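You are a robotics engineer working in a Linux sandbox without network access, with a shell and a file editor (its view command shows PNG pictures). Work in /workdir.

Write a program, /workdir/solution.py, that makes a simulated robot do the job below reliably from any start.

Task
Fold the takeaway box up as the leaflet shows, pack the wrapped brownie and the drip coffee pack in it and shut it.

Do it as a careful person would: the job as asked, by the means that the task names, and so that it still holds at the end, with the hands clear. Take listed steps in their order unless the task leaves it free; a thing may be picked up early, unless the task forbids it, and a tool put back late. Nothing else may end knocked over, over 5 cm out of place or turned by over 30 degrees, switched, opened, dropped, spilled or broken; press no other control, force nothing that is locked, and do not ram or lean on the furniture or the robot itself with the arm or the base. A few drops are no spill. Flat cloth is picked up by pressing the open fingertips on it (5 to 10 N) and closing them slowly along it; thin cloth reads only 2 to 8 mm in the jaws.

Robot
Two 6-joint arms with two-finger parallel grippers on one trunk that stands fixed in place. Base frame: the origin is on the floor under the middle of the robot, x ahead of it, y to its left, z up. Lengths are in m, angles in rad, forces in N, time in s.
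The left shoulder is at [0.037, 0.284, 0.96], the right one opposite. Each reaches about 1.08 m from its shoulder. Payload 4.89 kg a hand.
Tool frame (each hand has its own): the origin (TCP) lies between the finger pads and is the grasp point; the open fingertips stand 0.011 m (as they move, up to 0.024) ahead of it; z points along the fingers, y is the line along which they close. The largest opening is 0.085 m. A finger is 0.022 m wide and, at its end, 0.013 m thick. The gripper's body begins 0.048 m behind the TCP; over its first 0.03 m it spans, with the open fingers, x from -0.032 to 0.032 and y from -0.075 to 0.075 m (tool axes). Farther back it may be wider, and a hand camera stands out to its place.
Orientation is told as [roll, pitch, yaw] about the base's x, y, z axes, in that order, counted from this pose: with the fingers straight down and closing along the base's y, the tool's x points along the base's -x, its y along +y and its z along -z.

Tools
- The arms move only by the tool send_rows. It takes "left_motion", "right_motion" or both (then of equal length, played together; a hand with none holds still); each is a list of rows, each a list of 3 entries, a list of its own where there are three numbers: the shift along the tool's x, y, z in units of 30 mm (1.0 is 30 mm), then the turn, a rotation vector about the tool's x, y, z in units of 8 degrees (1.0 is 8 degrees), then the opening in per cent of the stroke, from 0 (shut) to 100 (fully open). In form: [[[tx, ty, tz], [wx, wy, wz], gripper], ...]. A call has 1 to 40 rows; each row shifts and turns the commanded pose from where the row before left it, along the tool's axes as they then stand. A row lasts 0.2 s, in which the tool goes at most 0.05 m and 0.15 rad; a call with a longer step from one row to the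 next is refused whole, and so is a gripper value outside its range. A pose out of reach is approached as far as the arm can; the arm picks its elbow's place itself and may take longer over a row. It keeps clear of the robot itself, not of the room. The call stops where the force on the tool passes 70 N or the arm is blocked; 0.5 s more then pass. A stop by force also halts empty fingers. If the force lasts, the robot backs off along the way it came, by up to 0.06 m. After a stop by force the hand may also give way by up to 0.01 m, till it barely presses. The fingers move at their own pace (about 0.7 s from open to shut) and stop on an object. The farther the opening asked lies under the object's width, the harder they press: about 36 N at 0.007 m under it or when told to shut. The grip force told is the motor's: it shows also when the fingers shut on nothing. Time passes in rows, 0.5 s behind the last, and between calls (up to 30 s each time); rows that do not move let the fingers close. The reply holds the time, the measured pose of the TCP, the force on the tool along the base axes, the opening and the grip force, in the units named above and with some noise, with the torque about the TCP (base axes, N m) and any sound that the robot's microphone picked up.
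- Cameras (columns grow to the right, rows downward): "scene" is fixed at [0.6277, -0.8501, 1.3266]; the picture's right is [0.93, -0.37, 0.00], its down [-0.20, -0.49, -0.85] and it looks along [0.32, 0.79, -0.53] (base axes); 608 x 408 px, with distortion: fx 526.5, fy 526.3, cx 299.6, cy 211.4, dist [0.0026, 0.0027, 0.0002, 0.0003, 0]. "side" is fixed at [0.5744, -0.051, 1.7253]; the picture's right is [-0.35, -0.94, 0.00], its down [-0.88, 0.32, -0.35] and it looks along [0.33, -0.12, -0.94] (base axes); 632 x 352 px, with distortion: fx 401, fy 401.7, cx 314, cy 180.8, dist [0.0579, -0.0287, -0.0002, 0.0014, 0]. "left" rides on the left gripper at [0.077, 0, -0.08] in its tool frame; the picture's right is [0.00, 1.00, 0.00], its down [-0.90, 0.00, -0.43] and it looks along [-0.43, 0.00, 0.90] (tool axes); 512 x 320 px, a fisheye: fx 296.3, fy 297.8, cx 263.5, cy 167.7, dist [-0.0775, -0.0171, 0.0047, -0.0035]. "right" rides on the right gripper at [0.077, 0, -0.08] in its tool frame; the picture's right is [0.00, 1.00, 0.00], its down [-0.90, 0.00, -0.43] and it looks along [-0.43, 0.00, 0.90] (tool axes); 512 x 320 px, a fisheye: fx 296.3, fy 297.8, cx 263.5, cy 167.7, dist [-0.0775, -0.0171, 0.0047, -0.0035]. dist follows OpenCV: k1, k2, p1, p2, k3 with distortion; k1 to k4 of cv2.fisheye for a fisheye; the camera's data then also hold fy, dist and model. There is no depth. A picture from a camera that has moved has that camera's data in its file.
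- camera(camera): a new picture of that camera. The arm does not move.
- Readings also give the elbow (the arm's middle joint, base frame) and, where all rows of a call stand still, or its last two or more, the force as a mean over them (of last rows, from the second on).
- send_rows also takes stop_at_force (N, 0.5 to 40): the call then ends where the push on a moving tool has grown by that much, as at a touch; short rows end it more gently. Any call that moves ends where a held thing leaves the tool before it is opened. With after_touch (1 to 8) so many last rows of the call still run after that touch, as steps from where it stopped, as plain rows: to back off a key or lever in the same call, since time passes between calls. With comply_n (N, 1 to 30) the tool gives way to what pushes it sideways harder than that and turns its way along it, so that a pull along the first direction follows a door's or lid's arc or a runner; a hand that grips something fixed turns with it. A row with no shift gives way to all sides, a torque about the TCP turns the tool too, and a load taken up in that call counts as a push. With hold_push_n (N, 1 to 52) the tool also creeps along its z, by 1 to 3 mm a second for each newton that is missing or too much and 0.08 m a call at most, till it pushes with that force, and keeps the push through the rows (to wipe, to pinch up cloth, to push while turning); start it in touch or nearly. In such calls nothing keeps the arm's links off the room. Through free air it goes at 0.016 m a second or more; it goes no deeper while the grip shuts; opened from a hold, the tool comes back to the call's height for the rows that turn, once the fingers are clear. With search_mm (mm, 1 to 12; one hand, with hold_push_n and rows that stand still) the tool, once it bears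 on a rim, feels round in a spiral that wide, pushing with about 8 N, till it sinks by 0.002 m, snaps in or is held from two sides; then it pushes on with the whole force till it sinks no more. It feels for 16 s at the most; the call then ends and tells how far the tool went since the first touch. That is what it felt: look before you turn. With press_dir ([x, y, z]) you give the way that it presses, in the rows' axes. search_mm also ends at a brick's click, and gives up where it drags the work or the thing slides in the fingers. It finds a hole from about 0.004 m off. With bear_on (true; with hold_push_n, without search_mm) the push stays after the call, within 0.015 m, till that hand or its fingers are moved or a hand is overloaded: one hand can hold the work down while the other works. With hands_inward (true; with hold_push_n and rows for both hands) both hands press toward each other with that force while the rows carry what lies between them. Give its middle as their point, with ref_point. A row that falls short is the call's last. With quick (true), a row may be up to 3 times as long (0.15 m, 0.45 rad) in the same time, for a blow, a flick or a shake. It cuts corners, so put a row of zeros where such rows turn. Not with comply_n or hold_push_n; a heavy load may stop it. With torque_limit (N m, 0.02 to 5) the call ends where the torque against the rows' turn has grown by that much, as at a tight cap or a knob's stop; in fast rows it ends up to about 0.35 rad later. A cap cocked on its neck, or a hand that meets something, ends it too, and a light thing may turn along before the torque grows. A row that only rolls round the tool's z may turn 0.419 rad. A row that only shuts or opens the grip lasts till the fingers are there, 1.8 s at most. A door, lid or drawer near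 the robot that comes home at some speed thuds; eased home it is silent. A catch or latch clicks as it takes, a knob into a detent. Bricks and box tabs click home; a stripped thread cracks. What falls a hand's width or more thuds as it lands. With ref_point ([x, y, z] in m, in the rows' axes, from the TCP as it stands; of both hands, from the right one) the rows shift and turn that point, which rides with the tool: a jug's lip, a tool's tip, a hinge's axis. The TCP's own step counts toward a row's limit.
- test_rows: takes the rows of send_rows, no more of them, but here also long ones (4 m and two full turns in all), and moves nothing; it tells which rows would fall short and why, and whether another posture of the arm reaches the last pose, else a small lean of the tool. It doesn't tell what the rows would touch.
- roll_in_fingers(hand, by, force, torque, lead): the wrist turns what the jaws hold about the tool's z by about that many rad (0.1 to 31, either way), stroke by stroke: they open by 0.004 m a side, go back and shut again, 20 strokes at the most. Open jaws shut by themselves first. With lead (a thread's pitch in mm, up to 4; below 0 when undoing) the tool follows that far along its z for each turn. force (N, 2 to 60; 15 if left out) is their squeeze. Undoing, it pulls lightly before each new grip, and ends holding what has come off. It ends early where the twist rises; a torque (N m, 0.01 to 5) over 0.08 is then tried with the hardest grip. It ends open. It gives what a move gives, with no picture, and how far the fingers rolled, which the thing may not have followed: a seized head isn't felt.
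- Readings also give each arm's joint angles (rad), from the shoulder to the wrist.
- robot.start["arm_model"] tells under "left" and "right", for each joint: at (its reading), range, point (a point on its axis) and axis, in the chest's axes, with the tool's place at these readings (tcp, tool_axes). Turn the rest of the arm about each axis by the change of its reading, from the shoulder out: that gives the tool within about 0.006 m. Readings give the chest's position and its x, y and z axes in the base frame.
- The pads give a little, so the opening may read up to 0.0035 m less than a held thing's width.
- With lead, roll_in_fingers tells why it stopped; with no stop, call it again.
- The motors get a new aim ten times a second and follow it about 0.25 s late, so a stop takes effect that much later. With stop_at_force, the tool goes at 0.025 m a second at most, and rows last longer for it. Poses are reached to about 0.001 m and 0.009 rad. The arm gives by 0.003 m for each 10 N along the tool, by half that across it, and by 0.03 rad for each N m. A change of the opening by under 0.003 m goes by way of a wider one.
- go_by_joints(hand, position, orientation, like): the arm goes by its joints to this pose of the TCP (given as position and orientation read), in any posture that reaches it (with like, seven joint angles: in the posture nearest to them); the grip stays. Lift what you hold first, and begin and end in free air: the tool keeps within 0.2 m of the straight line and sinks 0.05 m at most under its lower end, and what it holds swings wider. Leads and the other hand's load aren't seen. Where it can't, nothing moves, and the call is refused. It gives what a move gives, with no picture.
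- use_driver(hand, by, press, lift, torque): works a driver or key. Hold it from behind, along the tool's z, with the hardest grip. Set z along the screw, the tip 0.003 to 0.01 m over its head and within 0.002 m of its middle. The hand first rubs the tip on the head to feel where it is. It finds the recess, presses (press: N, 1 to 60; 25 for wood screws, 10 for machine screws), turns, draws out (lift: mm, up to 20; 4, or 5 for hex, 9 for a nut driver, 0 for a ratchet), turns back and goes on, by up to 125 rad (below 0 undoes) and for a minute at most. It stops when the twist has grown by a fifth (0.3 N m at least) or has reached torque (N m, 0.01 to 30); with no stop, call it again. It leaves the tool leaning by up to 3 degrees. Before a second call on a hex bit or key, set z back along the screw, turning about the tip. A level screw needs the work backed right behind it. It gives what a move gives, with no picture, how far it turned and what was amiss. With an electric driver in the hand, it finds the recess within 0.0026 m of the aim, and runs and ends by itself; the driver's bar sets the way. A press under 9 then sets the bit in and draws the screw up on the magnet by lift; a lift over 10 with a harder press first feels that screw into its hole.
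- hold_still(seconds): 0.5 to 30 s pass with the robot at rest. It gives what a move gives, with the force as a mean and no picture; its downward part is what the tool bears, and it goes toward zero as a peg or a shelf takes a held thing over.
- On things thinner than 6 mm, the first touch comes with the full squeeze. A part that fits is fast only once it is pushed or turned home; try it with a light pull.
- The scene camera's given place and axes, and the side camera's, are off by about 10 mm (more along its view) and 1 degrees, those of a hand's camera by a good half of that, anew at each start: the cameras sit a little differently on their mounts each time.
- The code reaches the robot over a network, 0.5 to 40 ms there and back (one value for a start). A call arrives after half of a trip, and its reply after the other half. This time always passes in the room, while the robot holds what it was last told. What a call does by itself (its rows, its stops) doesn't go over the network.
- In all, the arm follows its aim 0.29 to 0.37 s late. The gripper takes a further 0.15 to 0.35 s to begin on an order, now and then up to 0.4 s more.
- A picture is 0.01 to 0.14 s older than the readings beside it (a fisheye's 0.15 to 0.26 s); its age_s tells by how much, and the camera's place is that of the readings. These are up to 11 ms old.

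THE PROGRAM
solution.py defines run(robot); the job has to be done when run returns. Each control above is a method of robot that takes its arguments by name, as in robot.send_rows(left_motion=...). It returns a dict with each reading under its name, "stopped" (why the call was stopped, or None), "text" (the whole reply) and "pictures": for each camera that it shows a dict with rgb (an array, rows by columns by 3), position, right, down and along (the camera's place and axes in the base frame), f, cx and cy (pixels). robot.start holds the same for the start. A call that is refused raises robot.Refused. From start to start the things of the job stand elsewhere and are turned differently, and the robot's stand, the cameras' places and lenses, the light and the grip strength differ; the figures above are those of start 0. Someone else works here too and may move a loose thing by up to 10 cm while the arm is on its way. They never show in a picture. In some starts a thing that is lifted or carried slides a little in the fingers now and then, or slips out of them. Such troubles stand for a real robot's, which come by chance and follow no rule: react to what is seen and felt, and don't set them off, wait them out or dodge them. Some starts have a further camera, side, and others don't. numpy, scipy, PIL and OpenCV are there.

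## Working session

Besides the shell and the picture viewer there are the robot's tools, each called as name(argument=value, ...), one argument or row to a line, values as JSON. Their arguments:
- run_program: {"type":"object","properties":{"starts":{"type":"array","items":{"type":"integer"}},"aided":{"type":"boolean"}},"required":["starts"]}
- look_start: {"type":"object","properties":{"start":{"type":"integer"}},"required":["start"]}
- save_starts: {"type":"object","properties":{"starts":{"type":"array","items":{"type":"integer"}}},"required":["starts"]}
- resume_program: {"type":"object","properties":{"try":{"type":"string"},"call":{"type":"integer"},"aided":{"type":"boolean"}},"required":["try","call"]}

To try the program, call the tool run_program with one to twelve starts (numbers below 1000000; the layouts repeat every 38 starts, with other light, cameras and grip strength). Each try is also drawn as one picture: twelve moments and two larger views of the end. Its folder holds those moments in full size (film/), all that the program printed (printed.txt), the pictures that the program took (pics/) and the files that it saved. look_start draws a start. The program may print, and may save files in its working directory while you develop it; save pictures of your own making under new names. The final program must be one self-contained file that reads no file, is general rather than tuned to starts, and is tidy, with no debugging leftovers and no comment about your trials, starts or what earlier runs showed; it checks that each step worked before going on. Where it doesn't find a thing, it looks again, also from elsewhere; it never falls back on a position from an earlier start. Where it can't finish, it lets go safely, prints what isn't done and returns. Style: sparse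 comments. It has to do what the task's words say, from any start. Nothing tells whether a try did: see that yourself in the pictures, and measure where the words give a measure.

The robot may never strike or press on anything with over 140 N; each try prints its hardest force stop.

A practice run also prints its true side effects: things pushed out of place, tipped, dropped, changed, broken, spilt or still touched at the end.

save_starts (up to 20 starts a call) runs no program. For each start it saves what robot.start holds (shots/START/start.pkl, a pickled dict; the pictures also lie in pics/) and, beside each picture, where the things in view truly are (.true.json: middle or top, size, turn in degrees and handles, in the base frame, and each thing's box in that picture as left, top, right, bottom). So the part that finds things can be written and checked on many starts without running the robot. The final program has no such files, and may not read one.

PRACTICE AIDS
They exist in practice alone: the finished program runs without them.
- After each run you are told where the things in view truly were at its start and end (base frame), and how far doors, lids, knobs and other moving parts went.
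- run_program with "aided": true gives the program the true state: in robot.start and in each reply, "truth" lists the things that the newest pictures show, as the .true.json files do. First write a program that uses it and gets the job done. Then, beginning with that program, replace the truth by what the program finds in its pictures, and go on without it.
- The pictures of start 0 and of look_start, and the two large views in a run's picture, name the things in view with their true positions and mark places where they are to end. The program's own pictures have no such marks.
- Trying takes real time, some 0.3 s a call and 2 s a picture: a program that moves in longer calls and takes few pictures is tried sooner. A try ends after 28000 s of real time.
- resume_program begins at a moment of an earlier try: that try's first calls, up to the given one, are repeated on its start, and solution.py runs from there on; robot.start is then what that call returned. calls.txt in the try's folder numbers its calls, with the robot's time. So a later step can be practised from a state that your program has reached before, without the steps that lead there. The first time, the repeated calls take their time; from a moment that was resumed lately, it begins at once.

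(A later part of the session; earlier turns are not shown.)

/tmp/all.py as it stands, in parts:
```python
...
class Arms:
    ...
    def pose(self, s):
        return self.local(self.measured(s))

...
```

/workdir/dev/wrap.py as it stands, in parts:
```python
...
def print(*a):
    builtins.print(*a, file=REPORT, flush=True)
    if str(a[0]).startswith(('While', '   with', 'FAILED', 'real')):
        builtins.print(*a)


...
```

View /workdir/v/a.png

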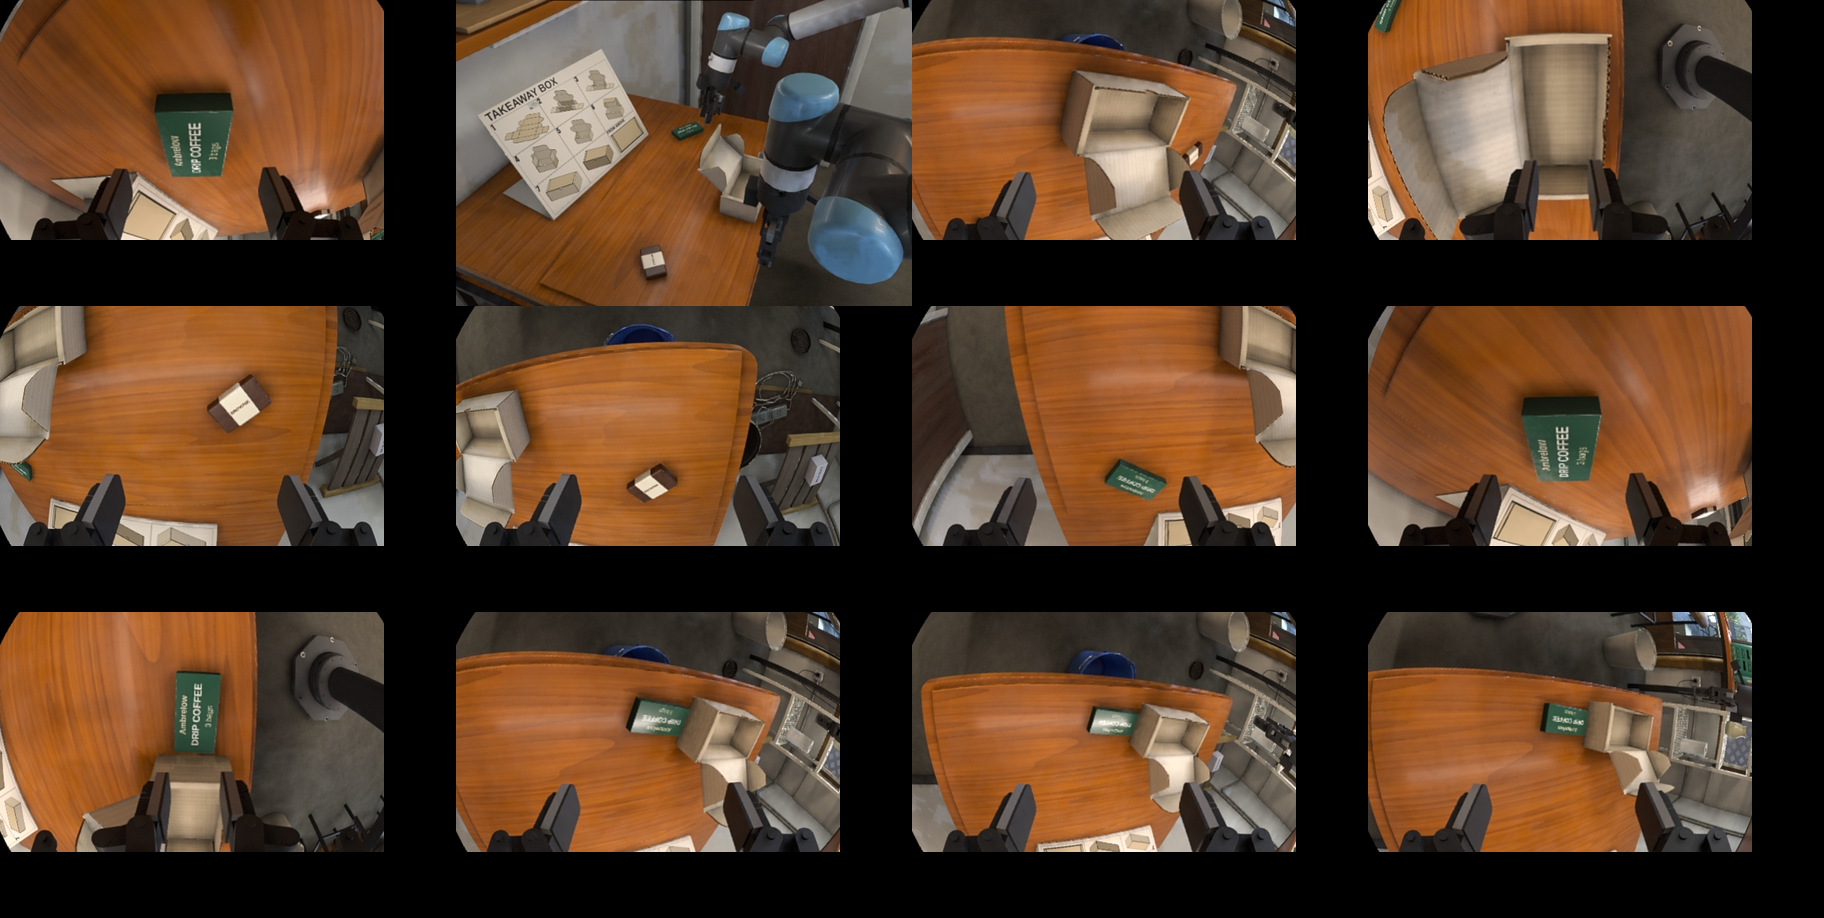

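```bash
cd /workdir; for r in 0 7; do grep -E " (pack|pick|packed):|grip:[0-9]*<(pack|pick)" runs/072_start$r/log.txt | sed -E 's/ [lr] p=[^ ]* h=[^ ]* g=[^ ]* F=[^ ]*//; s/<[a-z_<>]*:[0-9]*<[a-z_<>]*:[0-9]* / /; s/ [a-zA-Z]*=-?[0-9]*,[^ ]*//' | cut -c1-130; done; echo; cut -c1-330 runs/072_start16/report.txt | sed -n 12,34p | sed -E 's/cof\[[^]]*\] bro\[[^]]*\]//'
```

```text
368 t=750 pick:1195 r* p=[246,-248,65] h=47.7 g=75.2/0 F=[0,0,0]  
369 t=751 pick:1195 r* p=[246,-248,66] h=47.9 g=75.2/0 F=[-1,0,1]  
371 t=752 pick:1201 r* p=[246,-248,51] h=32.7 g=75.2/0 F=[-1,0,0]  
372 t=753 pick:1202 r* p=[245,-248,26] h=8.5 g=75.2/0 F=[0,0,1]  
373 t=756 grip:419 r* p=[245,-248,26] h=2.6 g=47.8/17 F=[0,0,0]  
374 t=762 pack:1236 r* p=[0,-14,106] h=85.2 g=47.8/18 F=[-1,-1,0]  
375 t=763 pack:1236 r* p=[0,-15,106] h=85.2 g=47.8/17 F=[0,1,0]  
376 t=766 pack:1237 r* p=[0,-14,69] h=48.1 g=47.8/17 F=[0,-1,0]  
377 t=768 grip:419 r* p=[0,-14,69] h=48.8 g=51.7/0 F=[1,0,0]  
378 t=768 pack:1242 r* p=[1,-14,75] h=54.7 g=51.7/0 F=[-1,-1,0]  
379 t=771 grip:419 r* p=[1,-14,75] h=52.0 g=29.7/0 F=[1,0,0]  
380 t=772 packed:1214 r* p=[0,-14,164] h=140.5 g=29.7/0 F=[0,0,0]  
389 t=785 pick:1195 l* p=[93,281,65] h=48.4 g=74.8/0 F=[0,0,0]  
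390 t=786 pick:1195 l* p=[93,281,66] h=48.8 g=74.8/0 F=[0,0,0]  
392 t=787 pick:1201 l* p=[94,282,50] h=33.0 g=74.8/0 F=[1,0,0]  
393 t=788 pick:1202 l* p=[95,282,26] h=8.5 g=74.8/0 F=[0,0,0]  
394 t=791 grip:419 l* p=[95,282,26] h=1.6 g=41.6/2 F=[0,0,2]  
395 t=797 pack:1236 l* p=[0,14,105] h=82.6 g=41.6/2 F=[0,0,-1]  
396 t=798 pack:1236 l* p=[1,13,106] h=83.7 g=41.6/2 F=[0,-1,-1]  
397 t=800 pack:1237 l* p=[1,12,69] h=46.5 g=41.6/1 F=[-1,0,-1]  
398 t=803 grip:419 l* p=[1,13,68] h=47.8 g=50.4/0 F=[0,0,0]  
399 t=803 pack:1242 l* p=[1,13,75] h=54.1 g=50.4/0 F=[0,0,0]  
400 t=805 grip:419 l* p=[1,13,75] h=51.6 g=30.5/0 F=[0,0,0]  
401 t=807 packed:1214 l* p=[2,14,164] h=140.6 g=30.5/0 F=[-1,0,0]  
358 t=754 pick:1195 r* p=[172,-361,65] h=47.5 g=75.3/0 F=[0,1,-1]  
359 t=755 pick:1195 r* p=[172,-361,65] h=47.6 g=75.3/0 F=[1,0,0]  
361 t=756 pick:1201 r* p=[171,-361,51] h=33.2 g=75.3/0 F=[0,1,0]  
362 t=758 pick:1202 r* p=[170,-361,26] h=8.3 g=75.3/0 F=[0,-1,0]  
363 t=760 grip:419 r* p=[171,-361,26] h=2.5 g=47.6/18 F=[0,0,0]  
364 t=767 pack:1236 r* p=[-1,-15,107] h=85.5 g=47.6/18 F=[0,-1,0]  
365 t=768 pack:1236 r* p=[-1,-15,107] h=85.5 g=47.6/18 F=[0,0,-1]  
366 t=771 pack:1237 r* p=[0,-15,68] h=47.0 g=47.6/19 F=[0,0,-1]  
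367 t=773 grip:419 r* p=[0,-15,68] h=48.0 g=52.6/0 F=[0,1,0]  
368 t=774 pack:1242 r* p=[-1,-14,75] h=54.8 g=52.6/0 F=[0,0,0]  
369 t=776 grip:419 r* p=[-1,-14,75] h=51.8 g=29.9/0 F=[-1,-1,0]  
370 t=778 packed:1214 r* p=[-1,-15,164] h=141.2 g=29.9/0 F=[0,0,0]  
379 t=790 pick:1195 l* p=[121,223,65] h=47.8 g=75.4/0 F=[0,0,0]  
380 t=791 pick:1195 l* p=[121,223,65] h=47.8 g=75.4/0 F=[0,0,0]  
382 t=792 pick:1201 l* p=[125,222,51] h=33.7 g=75.4/0 F=[0,-1,0]  
383 t=794 pick:1202 l* p=[125,222,25] h=8.1 g=75.4/0 F=[-1,0,1]  
384 t=796 grip:419 l* p=[125,222,26] h=1.0 g=41.8/2 F=[0,0,0]  
385 t=803 pack:1236 l* p=[-1,14,106] h=84.2 g=41.8/2 F=[0,0,-1]  
386 t=804 pack:1236 l* p=[-1,14,107] h=84.3 g=41.8/2 F=[0,0,-1]  
387 t=806 pack:1237 l* p=[0,15,69] h=46.4 g=41.8/2 F=[0,-1,-1]  
388 t=808 grip:419 l* p=[0,15,69] h=47.9 g=50.8/0 F=[1,0,0]  
389 t=809 pack:1242 l* p=[0,15,75] h=54.1 g=50.8/0 F=[0,0,0]  
390 t=812 grip:419 l* p=[0,15,75] h=51.4 g=29.7/0 F=[0,0,-1]  
391 t=813 packed:1214 l* p=[-1,14,165] h=141.3 g=29.7/0 F=[0,0,0]  

== 2 raise the back wall (call 56)
#68 t=143 look 0.65 at 759,10,-13 err [0.5, -0.5, 0.0, 0.6]  back=82/77 lid=-44/-37 eBL=-34/-28 eBR=-27/-28
== 3 raise the front wall (call 68)
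#79 t=158 look 0.66 at 759,11,-14 err [0.1, 0.4, 0.0, 0.3]  back=82/77 lid=-44/-38 eBL=-34/-28 eBR=-27/-28
#101 t=197 look 0.81 at 761,12,-13 err [-0.4, 0.5, -0.1, 0.4]  front=101/94 back=82/77 lid=-44/-38 eFL=-41/-39 eBL=-34/-28 eFR=-38/-37 eBR=-27/?
== 4 fold the left ears (call 101)
#105 t=202 look 0.76 at 757,12,-13 err [0.1, 0.2, -0.1, -0.3]  front=101/? back=82/? lid=-44/? eFL=-41/-39 eBL=-34/-28 eFR=-38/-37 eBR=-27/-28
#112 t=214 look 0.71 at 757,13,-13 err [0.0, 0.8, -0.1, -0.3]  front=101/94 back=82/77 lid=-44/-38 eFL=-41/-39 eBL=-34/? eFR=-38/-37 eBR=-27/-28
#132 t=263 look 0.75 at 754,6,-12 err [-0.4, -0.3, 0.0, -0.0]  front=81/92 back=82/78 lid=-44/-38 eFL=90/? eBL=89/85 eFR=-38/-37 eBR=-27/-28
== 5 fold the right ears (call 132)
#136 t=268 look 0.82 at 753,6,-12 err [-0.4, -0.0, 0.0, 0.2]  front=81/? back=82/? lid=-44/? eFL=90/56 eBL=89/85 eFR=-38/-37 eBR=-27/-28
#143 t=280 look 0.81 at 753,5,-12 err [-0.1, -0.7, 0.0, 0.2]  front=81/92 back=82/78 lid=-44/-38 eFL=90/56 eBL=89/85 eFR=-38/-37 eBR=-27/?
#163 t=328 look 0.82 at 752,5,-12 err [-0.7, -1.2, 0.2, 0.3]  front=83/83 back=82/78 lid=-44/-38 eFL=90/56 eBL=89/85 eFR=90/90 eBR=89/?
== 6 square the walls (call 163)
#171 t=347 look 0.81 at 753,6,-12 err [-0.1, -0.5, 0.2, 0.4]  front=90/93 back=90/88 lid=-44/-37 eFL=90/56 eBL=89/85 eFR=90/90 eBR=89/?
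== 7 raise the right side (call 171)
#190 t=384 look 0.85 at 752,5,-12 err [-0.3, -1.6, 0.2, 0.2]  front=90/93 back=90/88 lid=-44/-37 eFL=90/56 eBL=89/85 eFR=90/? eBR=89/? oR=49/? tR=1/1 iR=20/20
== 8 lock the right side (call 190)
#211 t=423 look 0.84 at 752,5,-12 err [-0.5, -0.9, 0.2, -0.2]  front=90/91 back=90/88 lid=-44/-37 eFL=90/56 eBL=89/85 eFR=90/? eBR=89/? oR=88/? tR=85/81 iR=95/?
== 9 raise the left side (call 211)
#215 t=428 look 0.79 at 750,8,-12 err [-0.7, 0.4, 0.2, 0.2]  front=90/? back=90/? lid=-44/? eFL=90/56 eBL=89/85 eFR=90/89 eBR=89/89 oR=88/90 tR=85/81 iR=95/98
#222 t=440 look 0.76 at 751,9,-12 err [-0.4, 1.1, 0.2, -0.0]  front=90/91 back=90/88 lid=-44/-37 eFL=90/56 eBL=89/85 eFR=90/89 eBR=89/89 oR=88/90 tR=85/82 iR=95/98
#242 t=478 look 0.75 at 752,8,-12 err [-0.2, -0.2, 0.2, -0.1]  front=90/90 back=90/88 lid=-44/-37 eFL=90/56 eBL=89/85 iL=17/? eFR=90/89 eBR=89/89 oR=88/90 tR=85/82 iR=95/98
```

```bash
cd /workdir; cat > lg.sh <<'E'
#!/bin/bash
# lg.sh run from to [keys regex]
python3 - "$@" <<'P'
import sys,re,glob
run,a,b=sys.argv[1],int(sys.argv[2]),int(sys.argv[3]); keys=sys.argv[4] if len(sys.argv)>4 else 'NONE'
for l in open(glob.glob(f'/workdir/runs/{run}*/log.txt')[0] if not glob.glob(f'/workdir/runs/{run}/log.txt') else f'/workdir/runs/{run}/log.txt'):
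    if not a<=int(l.split()[0])<=b: continue
    l=re.sub(r' [lr] p=\S* h=\S* g=\S* (F=\S*)',r' o\1',l.rstrip())
    l=re.sub(r'(t=\d+ )((?:grip|touch|lift|push|bear|go|roll|pinch|dwell):\d+<)*([a-z_<>]*:\d+)\S*',r'\1\3',l)
    l=re.sub(r' ((?:[a-zA-Z]+=-?\d+,)*[a-zA-Z]+=-?\d+)(?= |$)',lambda m:' '+','.join(x for x in m.group(1).split(',') if re.match(f'(t|{keys})=',x)),l)
    print(re.sub(r'; the commanded pose.*','',l)[:210])
P
E
./lg.sh 072_start16 112 132 'eFL|eBL|front'; echo; ./lg.sh 072_start16 222 242 'iL|tL|oL'; echo;  ./lg.sh 072_start16 144 153 'eFR|front'
```

```text
113 t=217 fold_ear:974 l* p=[-99,155,36] h=13.6 g=0.0/12 F=[0,0,0] oF=[2,2,35] eFL=-39,front=94
114 t=218 fold_ear:975 l* p=[-98,120,30] h=7.2 g=0.0/12 F=[0,-1,-1] oF=[1,1,33] eFL=-39,front=94
115 t=220 fold_ear:977 l* p=[-60,134,30] h=7.8 g=0.0/11 F=[0,0,1] oF=[0,1,33] front=94
116 t=222 fold_ear:977 l* p=[-27,125,37] h=13.9 g=0.0/12 F=[-1,1,-1] oF=[1,-1,34] eFL=58,eBL=-28,front=94
117 t=224 fold_ear:977 l* p=[-14,110,42] h=17.7 g=0.0/12 F=[1,2,0] oF=[1,1,34] eFL=85,eBL=-28,front=93
118 t=225 fold_ear:977 l* p=[-13,104,43] h=18.7 g=0.0/12 F=[-2,5,0] oF=[1,0,33] eFL=97,eBL=-28,front=94
119 t=226 fold_ear:977 l* p=[-17,91,43] h=18.2 g=0.0/12 F=[2,29,10] oF=[1,-13,33] eFL=97,eBL=-28,front=94
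120 t=235 fold_ear:978 oF=[0,27,10] oF=[0,-17,33] eFL=97,eBL=-28,front=94
121 t=238 fold_ear:979 l* p=[-19,172,70] h=46.6 g=0.0/12 F=[0,0,0] oF=[1,-12,34] front=92,eFL=56,eBL=-28
122 t=240 fold_ear:974 l* p=[98,153,40] h=17.9 g=0.0/11 F=[0,-1,0] oF=[1,-10,33] eBL=-28,front=92
123 t=241 fold_ear:975 l* p=[95,121,32] h=9.2 g=0.0/12 F=[0,0,0] oF=[1,-10,32] eBL=-28,front=92
124 t=243 fold_ear:977 l* p=[60,133,29] h=6.8 g=0.0/12 F=[1,-1,1] oF=[1,-10,34] eBL=2,front=92,eFL=56
125 t=245 fold_ear:977 l* p=[26,127,37] h=13.2 g=0.0/12 F=[1,1,0] oF=[1,-9,34] eBL=46,eFL=56,front=92
126 t=247 fold_ear:977 l* p=[17,110,40] h=15.8 g=0.0/12 F=[-1,1,-1] oF=[1,-9,35] eBL=74,eFL=56,front=92
127 t=248 fold_ear:977 l* p=[13,102,43] h=19.1 g=0.0/12 F=[0,0,0] oF=[0,-10,35] eBL=85,eFL=56,front=92
128 t=250 fold_ear:977 l* p=[18,78,39] h=13.5 g=0.0/12 F=[-1,1,0] oF=[0,-9,34] eBL=144,eFL=56,front=92
129 t=258 fold_ear:978 oF=[-1,0,0] oF=[1,-7,35] eBL=144,eFL=56,front=92
130 t=261 fold_ear:979 l* p=[20,174,69] h=45.3 g=0.0/12 F=[-1,1,0] oF=[0,-8,34] front=92,eBL=85
131 t=263 look:776 l* p=[-27,147,195] h=159.2 g=85.0/0 F=[0,0,0] oF=[1,-7,35] front=92,eBL=85

223 t=444 lift_edge:898 l* p=[0,233,59] h=35.5 g=0.1/16 F=[0,0,0] oF=[-2,-2,13] 
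224 t=445 lift_edge:900 l* p=[0,233,29] h=5.5 g=0.1/16 F=[1,-1,-1] oF=[-2,-2,12] 
225 t=446 lift_edge:900 l* p=[0,233,29] h=5.3 g=0.1/16 F=[0,0,1] oF=[-1,-1,11] 
226 t=447 lift_edge:901 l* p=[0,228,24] h=-0.2 g=0.1/10 F=[0,0,1] oF=[-2,-1,12] 
227 t=448 lift_edge:904 l* p=[-1,223,24] h=-0.3 g=0.1/12 F=[0,1,2] oF=[-1,0,11] 
228 t=449 lift_edge:904 l* p=[0,222,24] h=-0.0 g=0.1/10 F=[-1,7,3] oF=[-2,-1,12] 
229 t=450 lift_edge:904 l* p=[0,221,24] h=-0.1 g=0.1/10 F=[1,10,2] oF=[-1,-3,12] 
230 t=451 lift_edge:904 l* p=[0,219,24] h=-0.2 g=0.1/10 F=[1,14,0] oF=[-1,-8,12] 
231 t=452 lift_edge:907 l* p=[0,219,27] h=2.5 g=0.1/10 F=[1,12,1] oF=[-1,-8,12] oL=1
232 t=452 lift_edge:907 l* p=[0,219,31] h=7.0 g=0.1/10 F=[1,9,1] oF=[-1,-8,12] iL=2,tL=2,oL=2
233 t=453 lift_edge:907 l* p=[0,217,35] h=11.3 g=0.1/10 F=[0,13,2] oF=[-1,-11,13] iL=6,tL=5
234 t=454 lift_edge:907 l* p=[0,216,41] h=16.5 g=0.1/10 F=[0,12,2] oF=[0,-9,12] iL=9,tL=8
235 t=456 lift_edge:911 l* p=[0,199,70] h=46.0 g=0.1/10 F=[-1,3,2] oF=[-1,-7,11] iL=33,tL=17
236 t=457 raise_side:1004 l* p=[-1,222,51] h=27.4 g=0.1/17 F=[0,0,0] oF=[1,-6,13] iL=12,tL=3
237 t=458 raise_side:1007 l* p=[-1,231,26] h=2.5 g=0.1/16 F=[0,0,1] oF=[-1,-6,12] iL=12,tL=3
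238 t=464 raise_side:1008 l* p=[0,70,123] h=98.9 g=0.1/16 F=[0,0,0] oF=[0,-3,12] 
239 t=473 raise_side:1009 oF=[0,0,0] oF=[0,-2,10] 
240 t=475 raise_side:1010 l* p=[2,222,166] h=142.5 g=0.1/16 F=[0,0,0] oF=[0,-2,13] iL=12
241 t=478 look:776 l* p=[-28,149,194] h=158.0 g=85.3/0 F=[0,-1,0] oF=[0,-3,12] 

144 t=282 fold_ear:974 oF=[0,-1,35] r* p=[-97,-155,37] h=15.1 g=0.0/16 F=[0,0,0] eFR=-37,front=92
145 t=283 fold_ear:975 oF=[1,0,36] r* p=[-96,-119,32] h=9.9 g=0.0/16 F=[0,0,0] eFR=-37,front=92
146 t=286 fold_ear:977 oF=[0,1,34] r* p=[-61,-135,30] h=7.5 g=0.0/16 F=[-1,1,0] eFR=1,front=92
147 t=288 fold_ear:977 oF=[1,0,35] r* p=[-25,-125,36] h=12.6 g=0.0/16 F=[-1,-1,0] eFR=60,front=94
148 t=289 fold_ear:977 oF=[1,0,33] r* p=[-17,-110,41] h=17.2 g=0.0/15 F=[0,-2,0] eFR=86,front=93
149 t=290 fold_ear:977 oF=[0,0,34] r* p=[-14,-103,45] h=20.2 g=0.0/16 F=[1,-3,0] eFR=101,front=92
150 t=292 fold_ear:977 oF=[0,0,35] r* p=[-19,-79,39] h=13.5 g=0.0/16 F=[0,-1,0] eFR=152,front=87
151 t=301 fold_ear:978 oF=[1,-1,35] oF=[1,-2,0] eFR=152,front=87
152 t=304 fold_ear:979 oF=[0,0,35] r* p=[-19,-173,69] h=45.5 g=0.0/16 F=[0,0,-1] front=83,eFR=90
153 t=305 fold_ear:974 oF=[1,0,36] r* p=[97,-154,38] h=16.0 g=0.0/16 F=[0,0,0] front=83
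```

```bash
cd /workdir; ./lg.sh 072_start8 26 36; ./lg.sh 072_start8 51 56;  ./lg.sh 072_start8 71 84; grep look runs/072_start8/report.txt | cut -c1-90; echo; ./lg.sh 072_start7 19 24; ./lg.sh 072_start7 38 48; grep look runs/072_start7/report.txt | cut -c1-90 | head -4;  ./lg.sh 072_start16 20 28; for r in 0 1 7 12 16; do grep -A3 "== 3" runs/072_start$r/report.txt | grep -o "front=[0-9/?]* back=[0-9/?]*"; done
```

```text
26 t=72 park:723 oF=[0,0,0] r* p=[262,112,180] h=169.3 g=85.3/0 F=[0,-1,0]
27 t=73 park:723 l* p=[-144,-244,180] h=168.9 g=85.4/0 F=[0,0,0] oF=[0,0,0]
28 t=77 take_tab:1317 oF=[1,0,0] r* p=[-1,-225,37] h=25.7 g=85.3/0 F=[0,0,1]
29 t=78 take_tab:1317 oF=[0,0,-1] r* p=[0,-226,37] h=26.0 g=85.3/0 F=[0,0,0]
30 t=80 look:776 l* p=[-76,-118,195] h=152.6 g=85.4/0 F=[1,0,0] oF=[0,0,1]
32 t=82 take_tab:1319 oF=[0,0,0] r* p=[0,-227,23] h=12.0 g=85.3/0 F=[-1,0,0]
33 t=83 take_tab:1319 oF=[0,0,-1] r* p=[0,-227,23] h=12.1 g=85.3/0 F=[0,0,0]
34 t=85 take_tab:1320 oF=[0,0,0] r* p=[0,-226,9] h=-1.8 g=85.3/0 F=[0,0,1]  stopped in row 6 (right hand): the force on the tool changed by as much as was asked
35 t=87 take_tab:1323 oF=[-1,0,-1] r* p=[-1,-198,11] h=0.2 g=85.3/0 F=[0,-1,0]
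36 t=89 take_tab:1324 oF=[0,0,0] r* p=[-1,-198,16] h=1.1 g=73.5/3 F=[3,1,8]
52 t=116 take_tab:1319 oF=[0,0,0] r* p=[0,-227,22] h=10.2 g=83.5/0 F=[0,1,0]
53 t=117 take_tab:1319 oF=[0,0,0] r* p=[1,-226,23] h=11.0 g=83.5/0 F=[0,2,0]
54 t=118 take_tab:1320 oF=[0,0,-1] r* p=[0,-226,10] h=-1.7 g=83.5/0 F=[0,1,2]  stopped in row 6 (right hand): the force on the tool changed by as much as was asked
55 t=121 take_tab:1323 oF=[-1,-1,0] r* p=[0,-197,12] h=0.4 g=83.5/0 F=[0,0,1]
56 t=123 take_tab:1324 oF=[-1,1,0] r* p=[0,-197,16] h=1.0 g=73.9/4 F=[2,0,7]
71 t=149 look:776 l* p=[-74,-120,193] h=151.3 g=85.4/0 F=[0,0,0] oF=[1,0,0]
73 t=150 take_tab:1319 oF=[1,0,-1] r* p=[-1,-227,23] h=12.0 g=84.5/0 F=[0,1,0]
74 t=151 take_tab:1319 oF=[0,0,0] r* p=[0,-226,23] h=11.5 g=84.5/0 F=[-1,0,0]
75 t=153 take_tab:1320 oF=[-1,0,-1] r* p=[0,-226,9] h=-1.7 g=84.7/1 F=[0,1,1]  stopped in row 6 (right hand): the force on the tool changed by as much as was asked
76 t=155 take_tab:1323 oF=[-1,-1,0] r* p=[0,-197,12] h=0.7 g=84.2/0 F=[0,0,-1]
77 t=157 take_tab:1324 oF=[0,0,0] r* p=[0,-197,16] h=1.2 g=74.2/3 F=[1,1,6]
78 t=159 park:723 l* p=[-141,-247,180] h=168.6 g=85.4/0 F=[0,0,0] oF=[2,1,5]
79 t=161 carry:1352 oF=[0,1,0] r* p=[0,-197,17] h=1.4 g=71.4/0 F=[1,0,0]  stopped in row 2 (right hand): the held thing left the tool
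80 t=162 carry:1352 oF=[0,0,0] r* p=[-1,-197,17] h=1.1 g=71.7/1 F=[1,0,4]
81 t=171 carry:1353 oF=[0,1,0] r* p=[256,-88,14] h=-2.0 g=71.8/1 F=[0,0,2]
82 t=176 carry:1353 oF=[0,0,0] r* p=[292,55,14] h=-1.5 g=71.8/0 F=[1,0,0]
83 t=177 let_go:454 oF=[0,0,0] r* p=[-2,-198,89] h=73.3 g=71.8/0 F=[0,0,0]
84 t=180 look:776 l* p=[-26,150,192] h=156.0 g=85.4/0 F=[-1,0,0] oF=[0,0,1]
#31 t=80 look 0.85 at 834,4,-131 err [-1.5, 1.6, 1.8, 0.1] cof[-1, 0, -1] bro[2, 0, 0] 
#44 t=101 look 0.77 at 833,4,-132 err [0.2, -0.4, 1.8, -0.6] cof[-1, 0, -1] bro[2, 0, 0] 
#51 t=114 look 0.77 at 837,3,-131 err [-1.4, 3.7, 1.8, -0.5] cof[-1, 0, -1] bro[2, 0, 0] 
#65 t=136 look 0.77 at 834,5,-132 err [-0.1, 0.3, 1.8, -0.3] cof[-1, 0, -1] bro[2, 0, 0] 
#72 t=149 look 0.85 at 836,5,-132 err [-1.9, 1.5, 1.8, -0.0] cof[-1, 0, -1] bro[2, 0, 0] 
   withdraw at call 89 ['prepare:1377', 'station:1370', 'g:1612', 'carry:1359', 'look:1574
   withdraw at call 100 ['look:1574', 'look:787']

20 t=54 take_tab:1319 l* p=[0,227,23] h=11.8 g=85.2/0 F=[0,0,1] oF=[0,0,0]
21 t=55 take_tab:1319 l* p=[0,227,23] h=11.8 g=85.2/0 F=[0,0,0] oF=[0,0,0]
22 t=57 take_tab:1320 l* p=[0,226,8] h=-2.7 g=85.2/0 F=[0,0,2] oF=[1,0,0]  stopped in row 6 (left hand): the force on the tool changed by as much as was asked
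23 t=59 take_tab:1323 l* p=[0,198,12] h=0.4 g=85.2/0 F=[1,0,0] oF=[0,0,-1]
24 t=61 take_tab:1324 l* p=[1,198,15] h=-0.4 g=73.9/5 F=[0,1,6] oF=[-1,0,0]
38 t=84 take_tab:1317 l* p=[0,226,37] h=25.3 g=84.0/0 F=[1,0,1] oF=[0,0,0]
39 t=86 look:776 oF=[0,1,1] r* p=[-28,-148,194] h=158.1 g=85.0/0 F=[1,1,0]
41 t=88 take_tab:1319 l* p=[0,226,22] h=10.9 g=84.0/0 F=[0,0,0] oF=[0,0,0]
42 t=89 take_tab:1319 l* p=[0,226,22] h=11.0 g=84.0/0 F=[1,0,0] oF=[0,0,1]
43 t=91 take_tab:1320 l* p=[-1,227,9] h=-2.4 g=84.0/0 F=[0,-1,1] oF=[0,0,1]  stopped in row 6 (left hand): the force on the tool changed by as much as was asked
44 t=93 take_tab:1323 l* p=[0,198,11] h=-0.7 g=84.0/0 F=[1,0,0] oF=[0,0,1]
45 t=95 take_tab:1324 l* p=[1,198,12] h=-1.6 g=78.5/25 F=[-1,0,1] oF=[0,0,0]
46 t=98 park:723 oF=[0,0,1] r* p=[-177,-224,180] h=168.9 g=85.0/0 F=[0,0,0]
47 t=99 carry:1352 l* p=[1,198,13] h=-0.8 g=78.5/25 F=[-1,0,-1] oF=[0,-1,-1]
48 t=102 carry:1353 l* p=[9,185,12] h=-1.6 g=78.5/25 F=[0,0,1] oF=[0,0,1]
#19 t=52 look 0.85 at 757,-5,20 err [0.6, 0.1, 2.5, -0.2] cof[0, 2, 0] bro[0, 0, 0] 
#33 t=74 look 0.85 at 756,-6,20 err [0.2, 0.3, 2.5, -0.1] cof[0, 2, 0] bro[0, 0, 0] 
#40 t=86 look 0.86 at 756,-6,20 err [0.4, 0.3, 2.5, -0.1] cof[0, 2, 0] bro[0, 0, 0] 
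#53 t=108 look 0.68 at 694,-26,-2 err [0.4, 0.5, 2.5, -0.3] cof[0, 2, 0] bro[0, 0, 0] 
20 t=50 take_tab:1319 l* p=[1,227,23] h=12.5 g=85.3/0 F=[0,-1,0] oF=[1,0,-1]
21 t=51 take_tab:1319 l* p=[0,227,23] h=12.2 g=85.3/0 F=[0,0,0] oF=[0,1,1]
22 t=53 take_tab:1320 l* p=[0,227,9] h=-2.2 g=85.3/0 F=[0,0,0] oF=[0,0,0]  stopped in row 6 (left hand): the force on the tool changed by as much as was asked
23 t=55 take_tab:1323 l* p=[0,198,12] h=0.7 g=85.3/0 F=[-1,1,1] oF=[-1,1,0]
24 t=57 take_tab:1324 l* p=[0,198,12] h=-1.2 g=78.8/12 F=[0,0,3] oF=[0,0,0]
25 t=59 park:723 oF=[0,1,3] r* p=[-91,-269,180] h=169.2 g=85.3/0 F=[0,-1,-1]
26 t=60 carry:1352 l* p=[-1,198,13] h=0.3 g=78.8/12 F=[0,0,0] oF=[0,-1,0]
27 t=63 carry:1353 l* p=[7,192,13] h=0.1 g=78.8/12 F=[0,0,-1] oF=[0,0,0]
28 t=64 let_go:446 l* p=[-1,198,13] h=0.1 g=78.8/12 F=[0,0,-1] oF=[-1,0,0]
front=97/94 back=81/80
front=8/3 back=80/80
front=100/94 back=81/80
front=101/94 back=82/77
```

```bash
cd /workdir; for r in 0 7 12; do echo start $r; sed -n '/== 11/,$p' runs/072_start$r/report.txt | sed -E 's/cof\[[^]]*\]//; s/bro\[[^]]*\]//; s/ (e[FB][LR]|[oti][LR])=[-0-9/?]*//g' | cut -c1-150; done; ./lg.sh 072_start0 252 266
```

```text
start 0
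== 11 fold the flap (call 265)
#265 carry [[740, -120, -8], [757, -122, 16]]
#271 t=533 look 0.79 at 756,-120,16 err [-1.0, -0.2, -0.2, 0.0]   front=91/91 back=93/91 lid=-43/-43
#281 t=560 look 0.77 at 757,-120,16 err [-0.4, -0.2, -0.2, 0.3]   front=91/91 back=93/91 lid=-42/-48 flap=24/?
While trying to fold the flap: a fold does not stand as it should
   withdraw at call 281 ['confirm:793']
#290 t=571 look 0.81 at 757,-120,16 err [-0.3, -0.0, -0.2, 0.4]   front=91/91 back=93/91 lid=-45/-48 flap=24/54
#297 t=583 look 0.78 at 756,-120,17 err [-0.8, 0.5, -0.2, -0.3]   front=91/91 back=93/91 lid=-45/-48 flap=24/?
#307 t=610 look 0.75 at 757,-120,17 err [-0.4, 0.4, -0.2, -0.1]   front=91/91 back=93/91 lid=-49/-52 flap=36/?
== 12 fold the left wing (call 307)
#323 t=656 look 0.84 at 757,-119,17 err [0.3, 0.5, -0.2, -0.3]   front=91/91 back=93/90 lid=-53/-53 flap=36/? wL=94/92
== 13 fold the right wing (call 323)
#323 carry [[757, -119, 17], [745, -122, -8]]
#329 t=667 look 0.82 at 745,-122,-8 err [-0.4, -0.3, -0.2, 0.4]   front=91/91 back=93/90 lid=-53/-52 flap=36/? wL=94/92
#334 t=674 look 0.87 at 745,-123,-8 err [-1.4, 0.1, -0.2, -0.4]   front=91/? back=93/? lid=-53/? flap=36/? wL=94/92
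#341 t=686 look 0.84 at 745,-124,-8 err [-1.5, 0.3, -0.2, -0.5]   front=91/91 back=93/90 lid=-53/-52 flap=36/? wL=94/92
#357 t=733 look 0.90 at 746,-124,-8 err [-0.5, 0.4, -0.2, -0.2]   front=91/91 back=93/91 lid=-51/-52 flap=36/? wL=94/92 wR=94/94
== 14 set the tray ready (call 357)
#363 t=742 look 0.88 at 745,-124,-8 err [-0.7, 0.2, -0.2, -0.0]   front=91/91 back=93/91 lid=-51/-52 flap=36/59 wL=94/92 wR=94/94
== 15 pack the coffee (call 364)
#366 spot coffee by seek: True [0, -2, 0]
#370 spot coffee by pick: True [0, -1, 0]
#384 t=778 look 0.93 at 746,-123,-8 err [-0.2, 0.6, -0.2, -0.4]  front=91/91 back=93/91 lid=-51/-52 flap=36/59 wL=94/? wR=94/94
== 16 pack the brownie (call 385)
#387 spot brownie by seek: True [1, 1, 0]
#391 spot brownie by pick: True [2, 1, 0]
#405 t=813 look 0.87 at 745,-124,-8 err [-0.6, 0.2, -0.2, 0.1]  front=91/91 back=93/91 lid=-51/-52 flap=36/59 wL=94/92 wR=94/94
== 17 swing the lid over (call 406)
#413 t=827 look 0.91 at 746,-123,-8 err [-0.3, 1.1, -0.2, -0.4]  front=91/91 back=93/91 lid=-51/-52 flap=36/59 wL=94/92 wR=94/94
#419 t=848 look 0.95 at 745,-125,-9 err [-1.1, 0.3, -0.2, 0.3]  front=91/91 back=91/91 lid=42/41 flap=59/59 wL=94/92 wR=94/94
== 18 tuck the flap in (call 419)
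#434 t=883 look 0.95 at 744,-123,-8 err [-1.1, 0.2, -0.2, -0.6]  front=91/90 back=90/90 lid=91/92 flap=84/87 wL=93/92 wR=93/94
== 19 square the box (call 434)
#441 t=892 look 0.95 at 744,-123,-8 err [-1.0, -0.4, -0.2, 0.4]  front=91/90 back=90/90 lid=91/92 flap=84/87 wL=93/92 wR=93/94
#454 t=914 look 0.95 at 742,-124,-8 err [-0.8, 0.2, -0.2, -0.2]  front=91/89 back=91/91 lid=89/91 flap=86/89 wL=93/? wR=93/94
real 1760 sim 914.1
start 7
== 11 fold the flap (call 287)
#287 carry [[692, -22, -3], [682, 35, -2]]
#293 t=592 look 0.82 at 682,35,-2 err [-0.1, 1.8, 0.1, 0.1]   front=90/91 back=93/91 lid=-43/-43
#303 t=620 look 0.81 at 682,36,-2 err [0.3, 1.7, 0.1, 0.2]   front=90/91 back=93/91 lid=-42/-50 flap=46/?
== 12 fold the left wing (call 303)
#319 t=668 look 0.87 at 682,35,-2 err [-0.0, 1.5, 0.1, 0.1]   front=90/91 back=93/90 lid=-56/-53 flap=46/? wL=94/95
== 13 fold the right wing (call 319)
#324 t=675 look 0.87 at 682,35,-2 err [-0.5, 0.3, 0.1, -0.2]   front=90/? back=93/? lid=-56/? flap=46/? wL=94/95
#331 t=686 look 0.82 at 682,35,-2 err [-0.3, 1.0, 0.1, -0.1]   front=90/91 back=93/90 lid=-56/-52 flap=46/? wL=94/95
#347 t=735 look 0.89 at 682,35,-2 err [-1.1, 1.1, 0.1, -0.1]   front=90/91 back=93/90 lid=-52/-53 flap=46/? wL=94/95 wR=94/95
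== 14 set the tray ready (call 347)
#353 t=745 look 0.88 at 682,35,-2 err [-0.6, 1.0, 0.1, 0.0]   front=90/91 back=93/90 lid=-52/-53 flap=46/55 wL=94/95 wR=94/?
== 15 pack the coffee (call 354)
#356 spot coffee by seek: True [-1, 1, 0]
#360 spot coffee by pick: True [-2, 1, 0]
#374 t=783 look 0.91 at 680,35,-2 err [-0.7, 1.2, 0.1, -0.5]  front=90/91 back=93/89 lid=-52/-52 flap=46/55 wL=94/? wR=94/95
== 16 pack the brownie (call 375)
#377 spot brownie by seek: True [-2, 0, 0]
#381 spot brownie by pick: True [1, -1, -1]
#395 t=819 look 0.89 at 681,35,-2 err [0.3, 1.4, 0.1, -0.3]  front=90/91 back=93/89 lid=-52/-52 flap=46/55 wL=94/95 wR=94/?
== 17 swing the lid over (call 396)
#403 t=834 look 0.93 at 681,35,-2 err [-0.4, 1.4, 0.1, -0.4]  front=90/91 back=93/89 lid=-52/-52 flap=46/55 wL=94/95 wR=94/95
#409 t=856 look 0.84 at 680,34,-3 err [-1.3, 0.2, 0.1, 0.1]  front=90/91 back=91/91 lid=42/41 flap=49/55 wL=94/95 wR=94/95
== 18 tuck the flap in (call 409)
#424 t=891 look 0.93 at 679,35,-2 err [-0.2, 0.9, 0.1, 0.1]  front=90/90 back=89/90 lid=91/93 flap=84/87 wL=93/95 wR=93/?
== 19 square the box (call 424)
#431 t=901 look 0.91 at 679,35,-2 err [-0.6, 1.0, 0.1, 0.1]  front=90/90 back=89/90 lid=91/93 flap=84/87 wL=93/95 wR=93/?
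#444 t=923 look 0.91 at 677,34,-3 err [-1.0, 0.4, 0.1, -0.6]  front=90/90 back=90/91 lid=84/92 flap=88/87 wL=93/? wR=93/95
real 1604 sim 923.3
start 12
== 11 fold the flap (call 284)
#294 t=605 look 0.81 at 688,-74,-1 err [-0.6, 0.9, 0.2, -0.4]   front=91/91 back=93/91 lid=-42/-50 flap=45/?
== 12 fold the left wing (call 294)
#310 t=653 look 0.88 at 689,-75,-2 err [-0.3, 0.2, 0.2, -0.6]   front=91/91 back=93/90 lid=-54/-52 flap=45/? wL=94/94
== 13 fold the right wing (call 310)
#315 t=660 look 0.87 at 688,-75,-2 err [-1.5, 0.1, 0.2, -1.1]   front=91/? back=93/? lid=-54/? flap=45/? wL=94/94
#322 t=672 look 0.82 at 687,-74,-3 err [-1.1, 0.3, 0.2, -0.5]   front=91/91 back=93/90 lid=-54/-52 flap=45/? wL=94/93
#338 t=720 look 0.89 at 688,-74,-2 err [-1.2, 0.1, 0.2, -0.4]   front=91/91 back=93/90 lid=-54/-53 flap=45/? wL=94/93 wR=94/96
== 14 set the tray ready (call 338)
#344 t=730 look 0.91 at 689,-73,-2 err [-0.5, 0.9, 0.2, -0.2]   front=91/91 back=93/90 lid=-54/-53 flap=45/56 wL=94/93 wR=94/?
== 15 pack the coffee (call 345)
#347 spot coffee by seek: True [-1, -1, 0]
#351 spot coffee by pick: True [0, 0, 0]
While trying to pack the coffee: the pack slipped out of the fingers
   withdraw at call 355 ['<lambda>:1441', 'pack:1236', 'arrive:415', 'go:412', 'move:399']
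#362 t=756 look 0.92 at 688,-73,-3 err [-1.3, 0.8, 0.2, -0.7]  front=91/91 back=93/90 lid=-54/-53 flap=45/56 wL=94/? wR=94/96
#367 spot coffee by seek: False 
#369 spot coffee by seek: False 
#372 spot coffee by seek: True [-1, -1, 0]
#376 spot coffee by pick: True [-1, 0, 0]
While trying to pack the coffee: the box was not recognised
   withdraw at call 394 ['<lambda>:1441', 'pack:1246', 'look:1574', 'look:787']
While trying to pack the coffee: the box was not recognised
   withdraw at call 403 ['look:1574', 'look:787']
While trying to pack the coffee: the box was not recognised
   withdraw at call 412 ['look:1574', 'look:787']
FAILED at call 415 Failed('gave up') []
real 1576 sim 837.2
252 t=505 lock_side:1030 l* p=[0,77,41] h=16.9 g=28.4/1 F=[-1,-1,0] oF=[0,-2,11] 
253 t=507 lock_side:1030 l* p=[0,79,40] h=16.5 g=23.6/14 F=[-1,-5,9] oF=[-1,-1,10] 
254 t=508 lock_side:1031 l* p=[0,86,41] h=16.5 g=9.2/36 F=[-2,3,12] oF=[0,1,13] 
255 t=510 lock_side:1032 l* p=[1,86,40] h=16.4 g=9.2/36 F=[-2,2,9] oF=[0,-1,14] 
256 t=511 lock_side:1038 l* p=[1,86,40] h=16.1 g=9.2/36 F=[-2,1,10] oF=[-1,0,11] 
257 t=512 lock_side:1040 l* p=[1,86,40] h=16.0 g=9.2/36 F=[-4,2,16] oF=[0,1,12] 
258 t=513 lock_side:1040 l* p=[0,86,40] h=15.8 g=9.2/36 F=[-7,4,24] oF=[3,1,11] 
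259 t=514 lock_side:1040 l* p=[1,86,39] h=15.4 g=9.2/36 F=[-8,5,31] oF=[0,0,11] 
260 t=515 lock_side:1040 l* p=[1,86,39] h=14.7 g=9.2/35 F=[-8,4,36] oF=[1,0,14]   heard: click
261 t=517 lock_side:1041 l* p=[1,86,39] h=14.6 g=9.2/36 F=[0,-4,-1] oF=[-1,1,13] 
262 t=519 lock_side:1042 l* p=[1,87,39] h=15.7 g=30.1/0 F=[0,-1,1] oF=[-1,1,13] 
263 t=520 lock_side:1043 l* p=[0,86,115] h=91.3 g=30.1/0 F=[0,0,0] oF=[0,0,12] 
264 t=522 look:776 l* p=[-27,148,193] h=157.9 g=85.1/0 F=[0,0,1] oF=[0,1,12] 
266 t=525 park:723 l* p=[-128,253,178] h=166.8 g=85.1/0 F=[0,-1,0] oF=[0,1,13] 
```

```bash
cd /workdir; ls; wc -l src/*.py dev/*.py; cat mk.sh; cat lg.sh
```

```text
__pycache__
dev
lg.sh
mk.sh
pics
runs
shots
solution.py
src
start0
tools.py
v
   107 src/a_base.py
   208 src/b_vision.py
   180 src/c_arms.py
   164 src/d_poses.py
   231 src/e_job.py
   231 src/f_steps.py
   128 src/g_packs.py
   134 src/h_station.py
    99 src/i_run.py
     3 dev/S.py
    12 dev/chk.py
    16 dev/col.py
    20 dev/col2.py
    90 dev/dry.py
    27 dev/e1.py
    20 dev/e10.py
    20 dev/e11.py
    18 dev/e12.py
    17 dev/e13.py
    15 dev/e14.py
    11 dev/e15.py
    26 dev/e16.py
    17 dev/e17.py
    21 dev/e18.py
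    11 dev/e19.py
    21 dev/e2.py
    16 dev/e20.py
     7 dev/e21.py
    13 dev/e22.py
    12 dev/e23.py
     7 dev/e24.py
     9 dev/e25.py
    26 dev/e3.py
    22 dev/e4.py
    36 dev/e5.py
    28 dev/e6.py
    19 dev/e7.py
    19 dev/e8.py
    20 dev/e9.py
    23 dev/foot.py
    91 dev/g_run_old.py
   293 dev/job.py
    83 dev/lib0.py
   130 dev/lib1.py
    47 dev/mock.py
   102 dev/model.py
   149 dev/packs_old.py
   183 dev/plan.py
    43 dev/scan.py
     8 dev/scan2.py
    21 dev/scan3.py
    27 dev/scan4.py
    29 dev/scan5.py
    17 dev/scan6.py
    24 dev/scan7.py
    32 dev/scan8.py
    20 dev/spotlib.py
    25 dev/t1.py
    21 dev/t2.py
    11 dev/tspot.py
   172 dev/wrap.py
    24 dev/x1.py
    26 dev/x2.py
  3682 total
#!/bin/bash
# mk.sh LAST [run step]
cd /workdir
(cat src/*.py dev/wrap.py; echo; echo "LAST = ${1:-99}"; if [ -n "$2" ]; then echo "RESUME = $(cat runs/$2*/state_$(printf %02d $3).txt)"; else echo "RESUME = None"; fi) > solution.py
python3 -m py_compile solution.py
[ -n "$2" ] && echo $(basename runs/$2*) $(cut -c1-20 runs/$2*/state_$(printf %02d $3).txt)
exit 0
#!/bin/bash
# lg.sh run from to [keys regex]
python3 - "$@" <<'P'
import sys,re,glob
run,a,b=sys.argv[1],int(sys.argv[2]),int(sys.argv[3]); keys=sys.argv[4] if len(sys.argv)>4 else 'NONE'
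for l in open(glob.glob(f'/workdir/runs/{run}*/log.txt')[0] if not glob.glob(f'/workdir/runs/{run}/log.txt') else f'/workdir/runs/{run}/log.txt'):
    if not a<=int(l.split()[0])<=b: continue
    l=re.sub(r' [lr] p=\S* h=\S* g=\S* (F=\S*)',r' o\1',l.rstrip())
    l=re.sub(r'(t=\d+ )((?:grip|touch|lift|push|bear|go|roll|pinch|dwell):\d+<)*([a-z_<>]*:\d+)\S*',r'\1\3',l)
    l=re.sub(r' ((?:[a-zA-Z]+=-?\d+,)*[a-zA-Z]+=-?\d+)(?= |$)',lambda m:' '+','.join(x for x in m.group(1).split(',') if re.match(f'(t|{keys})=',x)),l)
    print(re.sub(r'; the commanded pose.*','',l)[:210])
P
```

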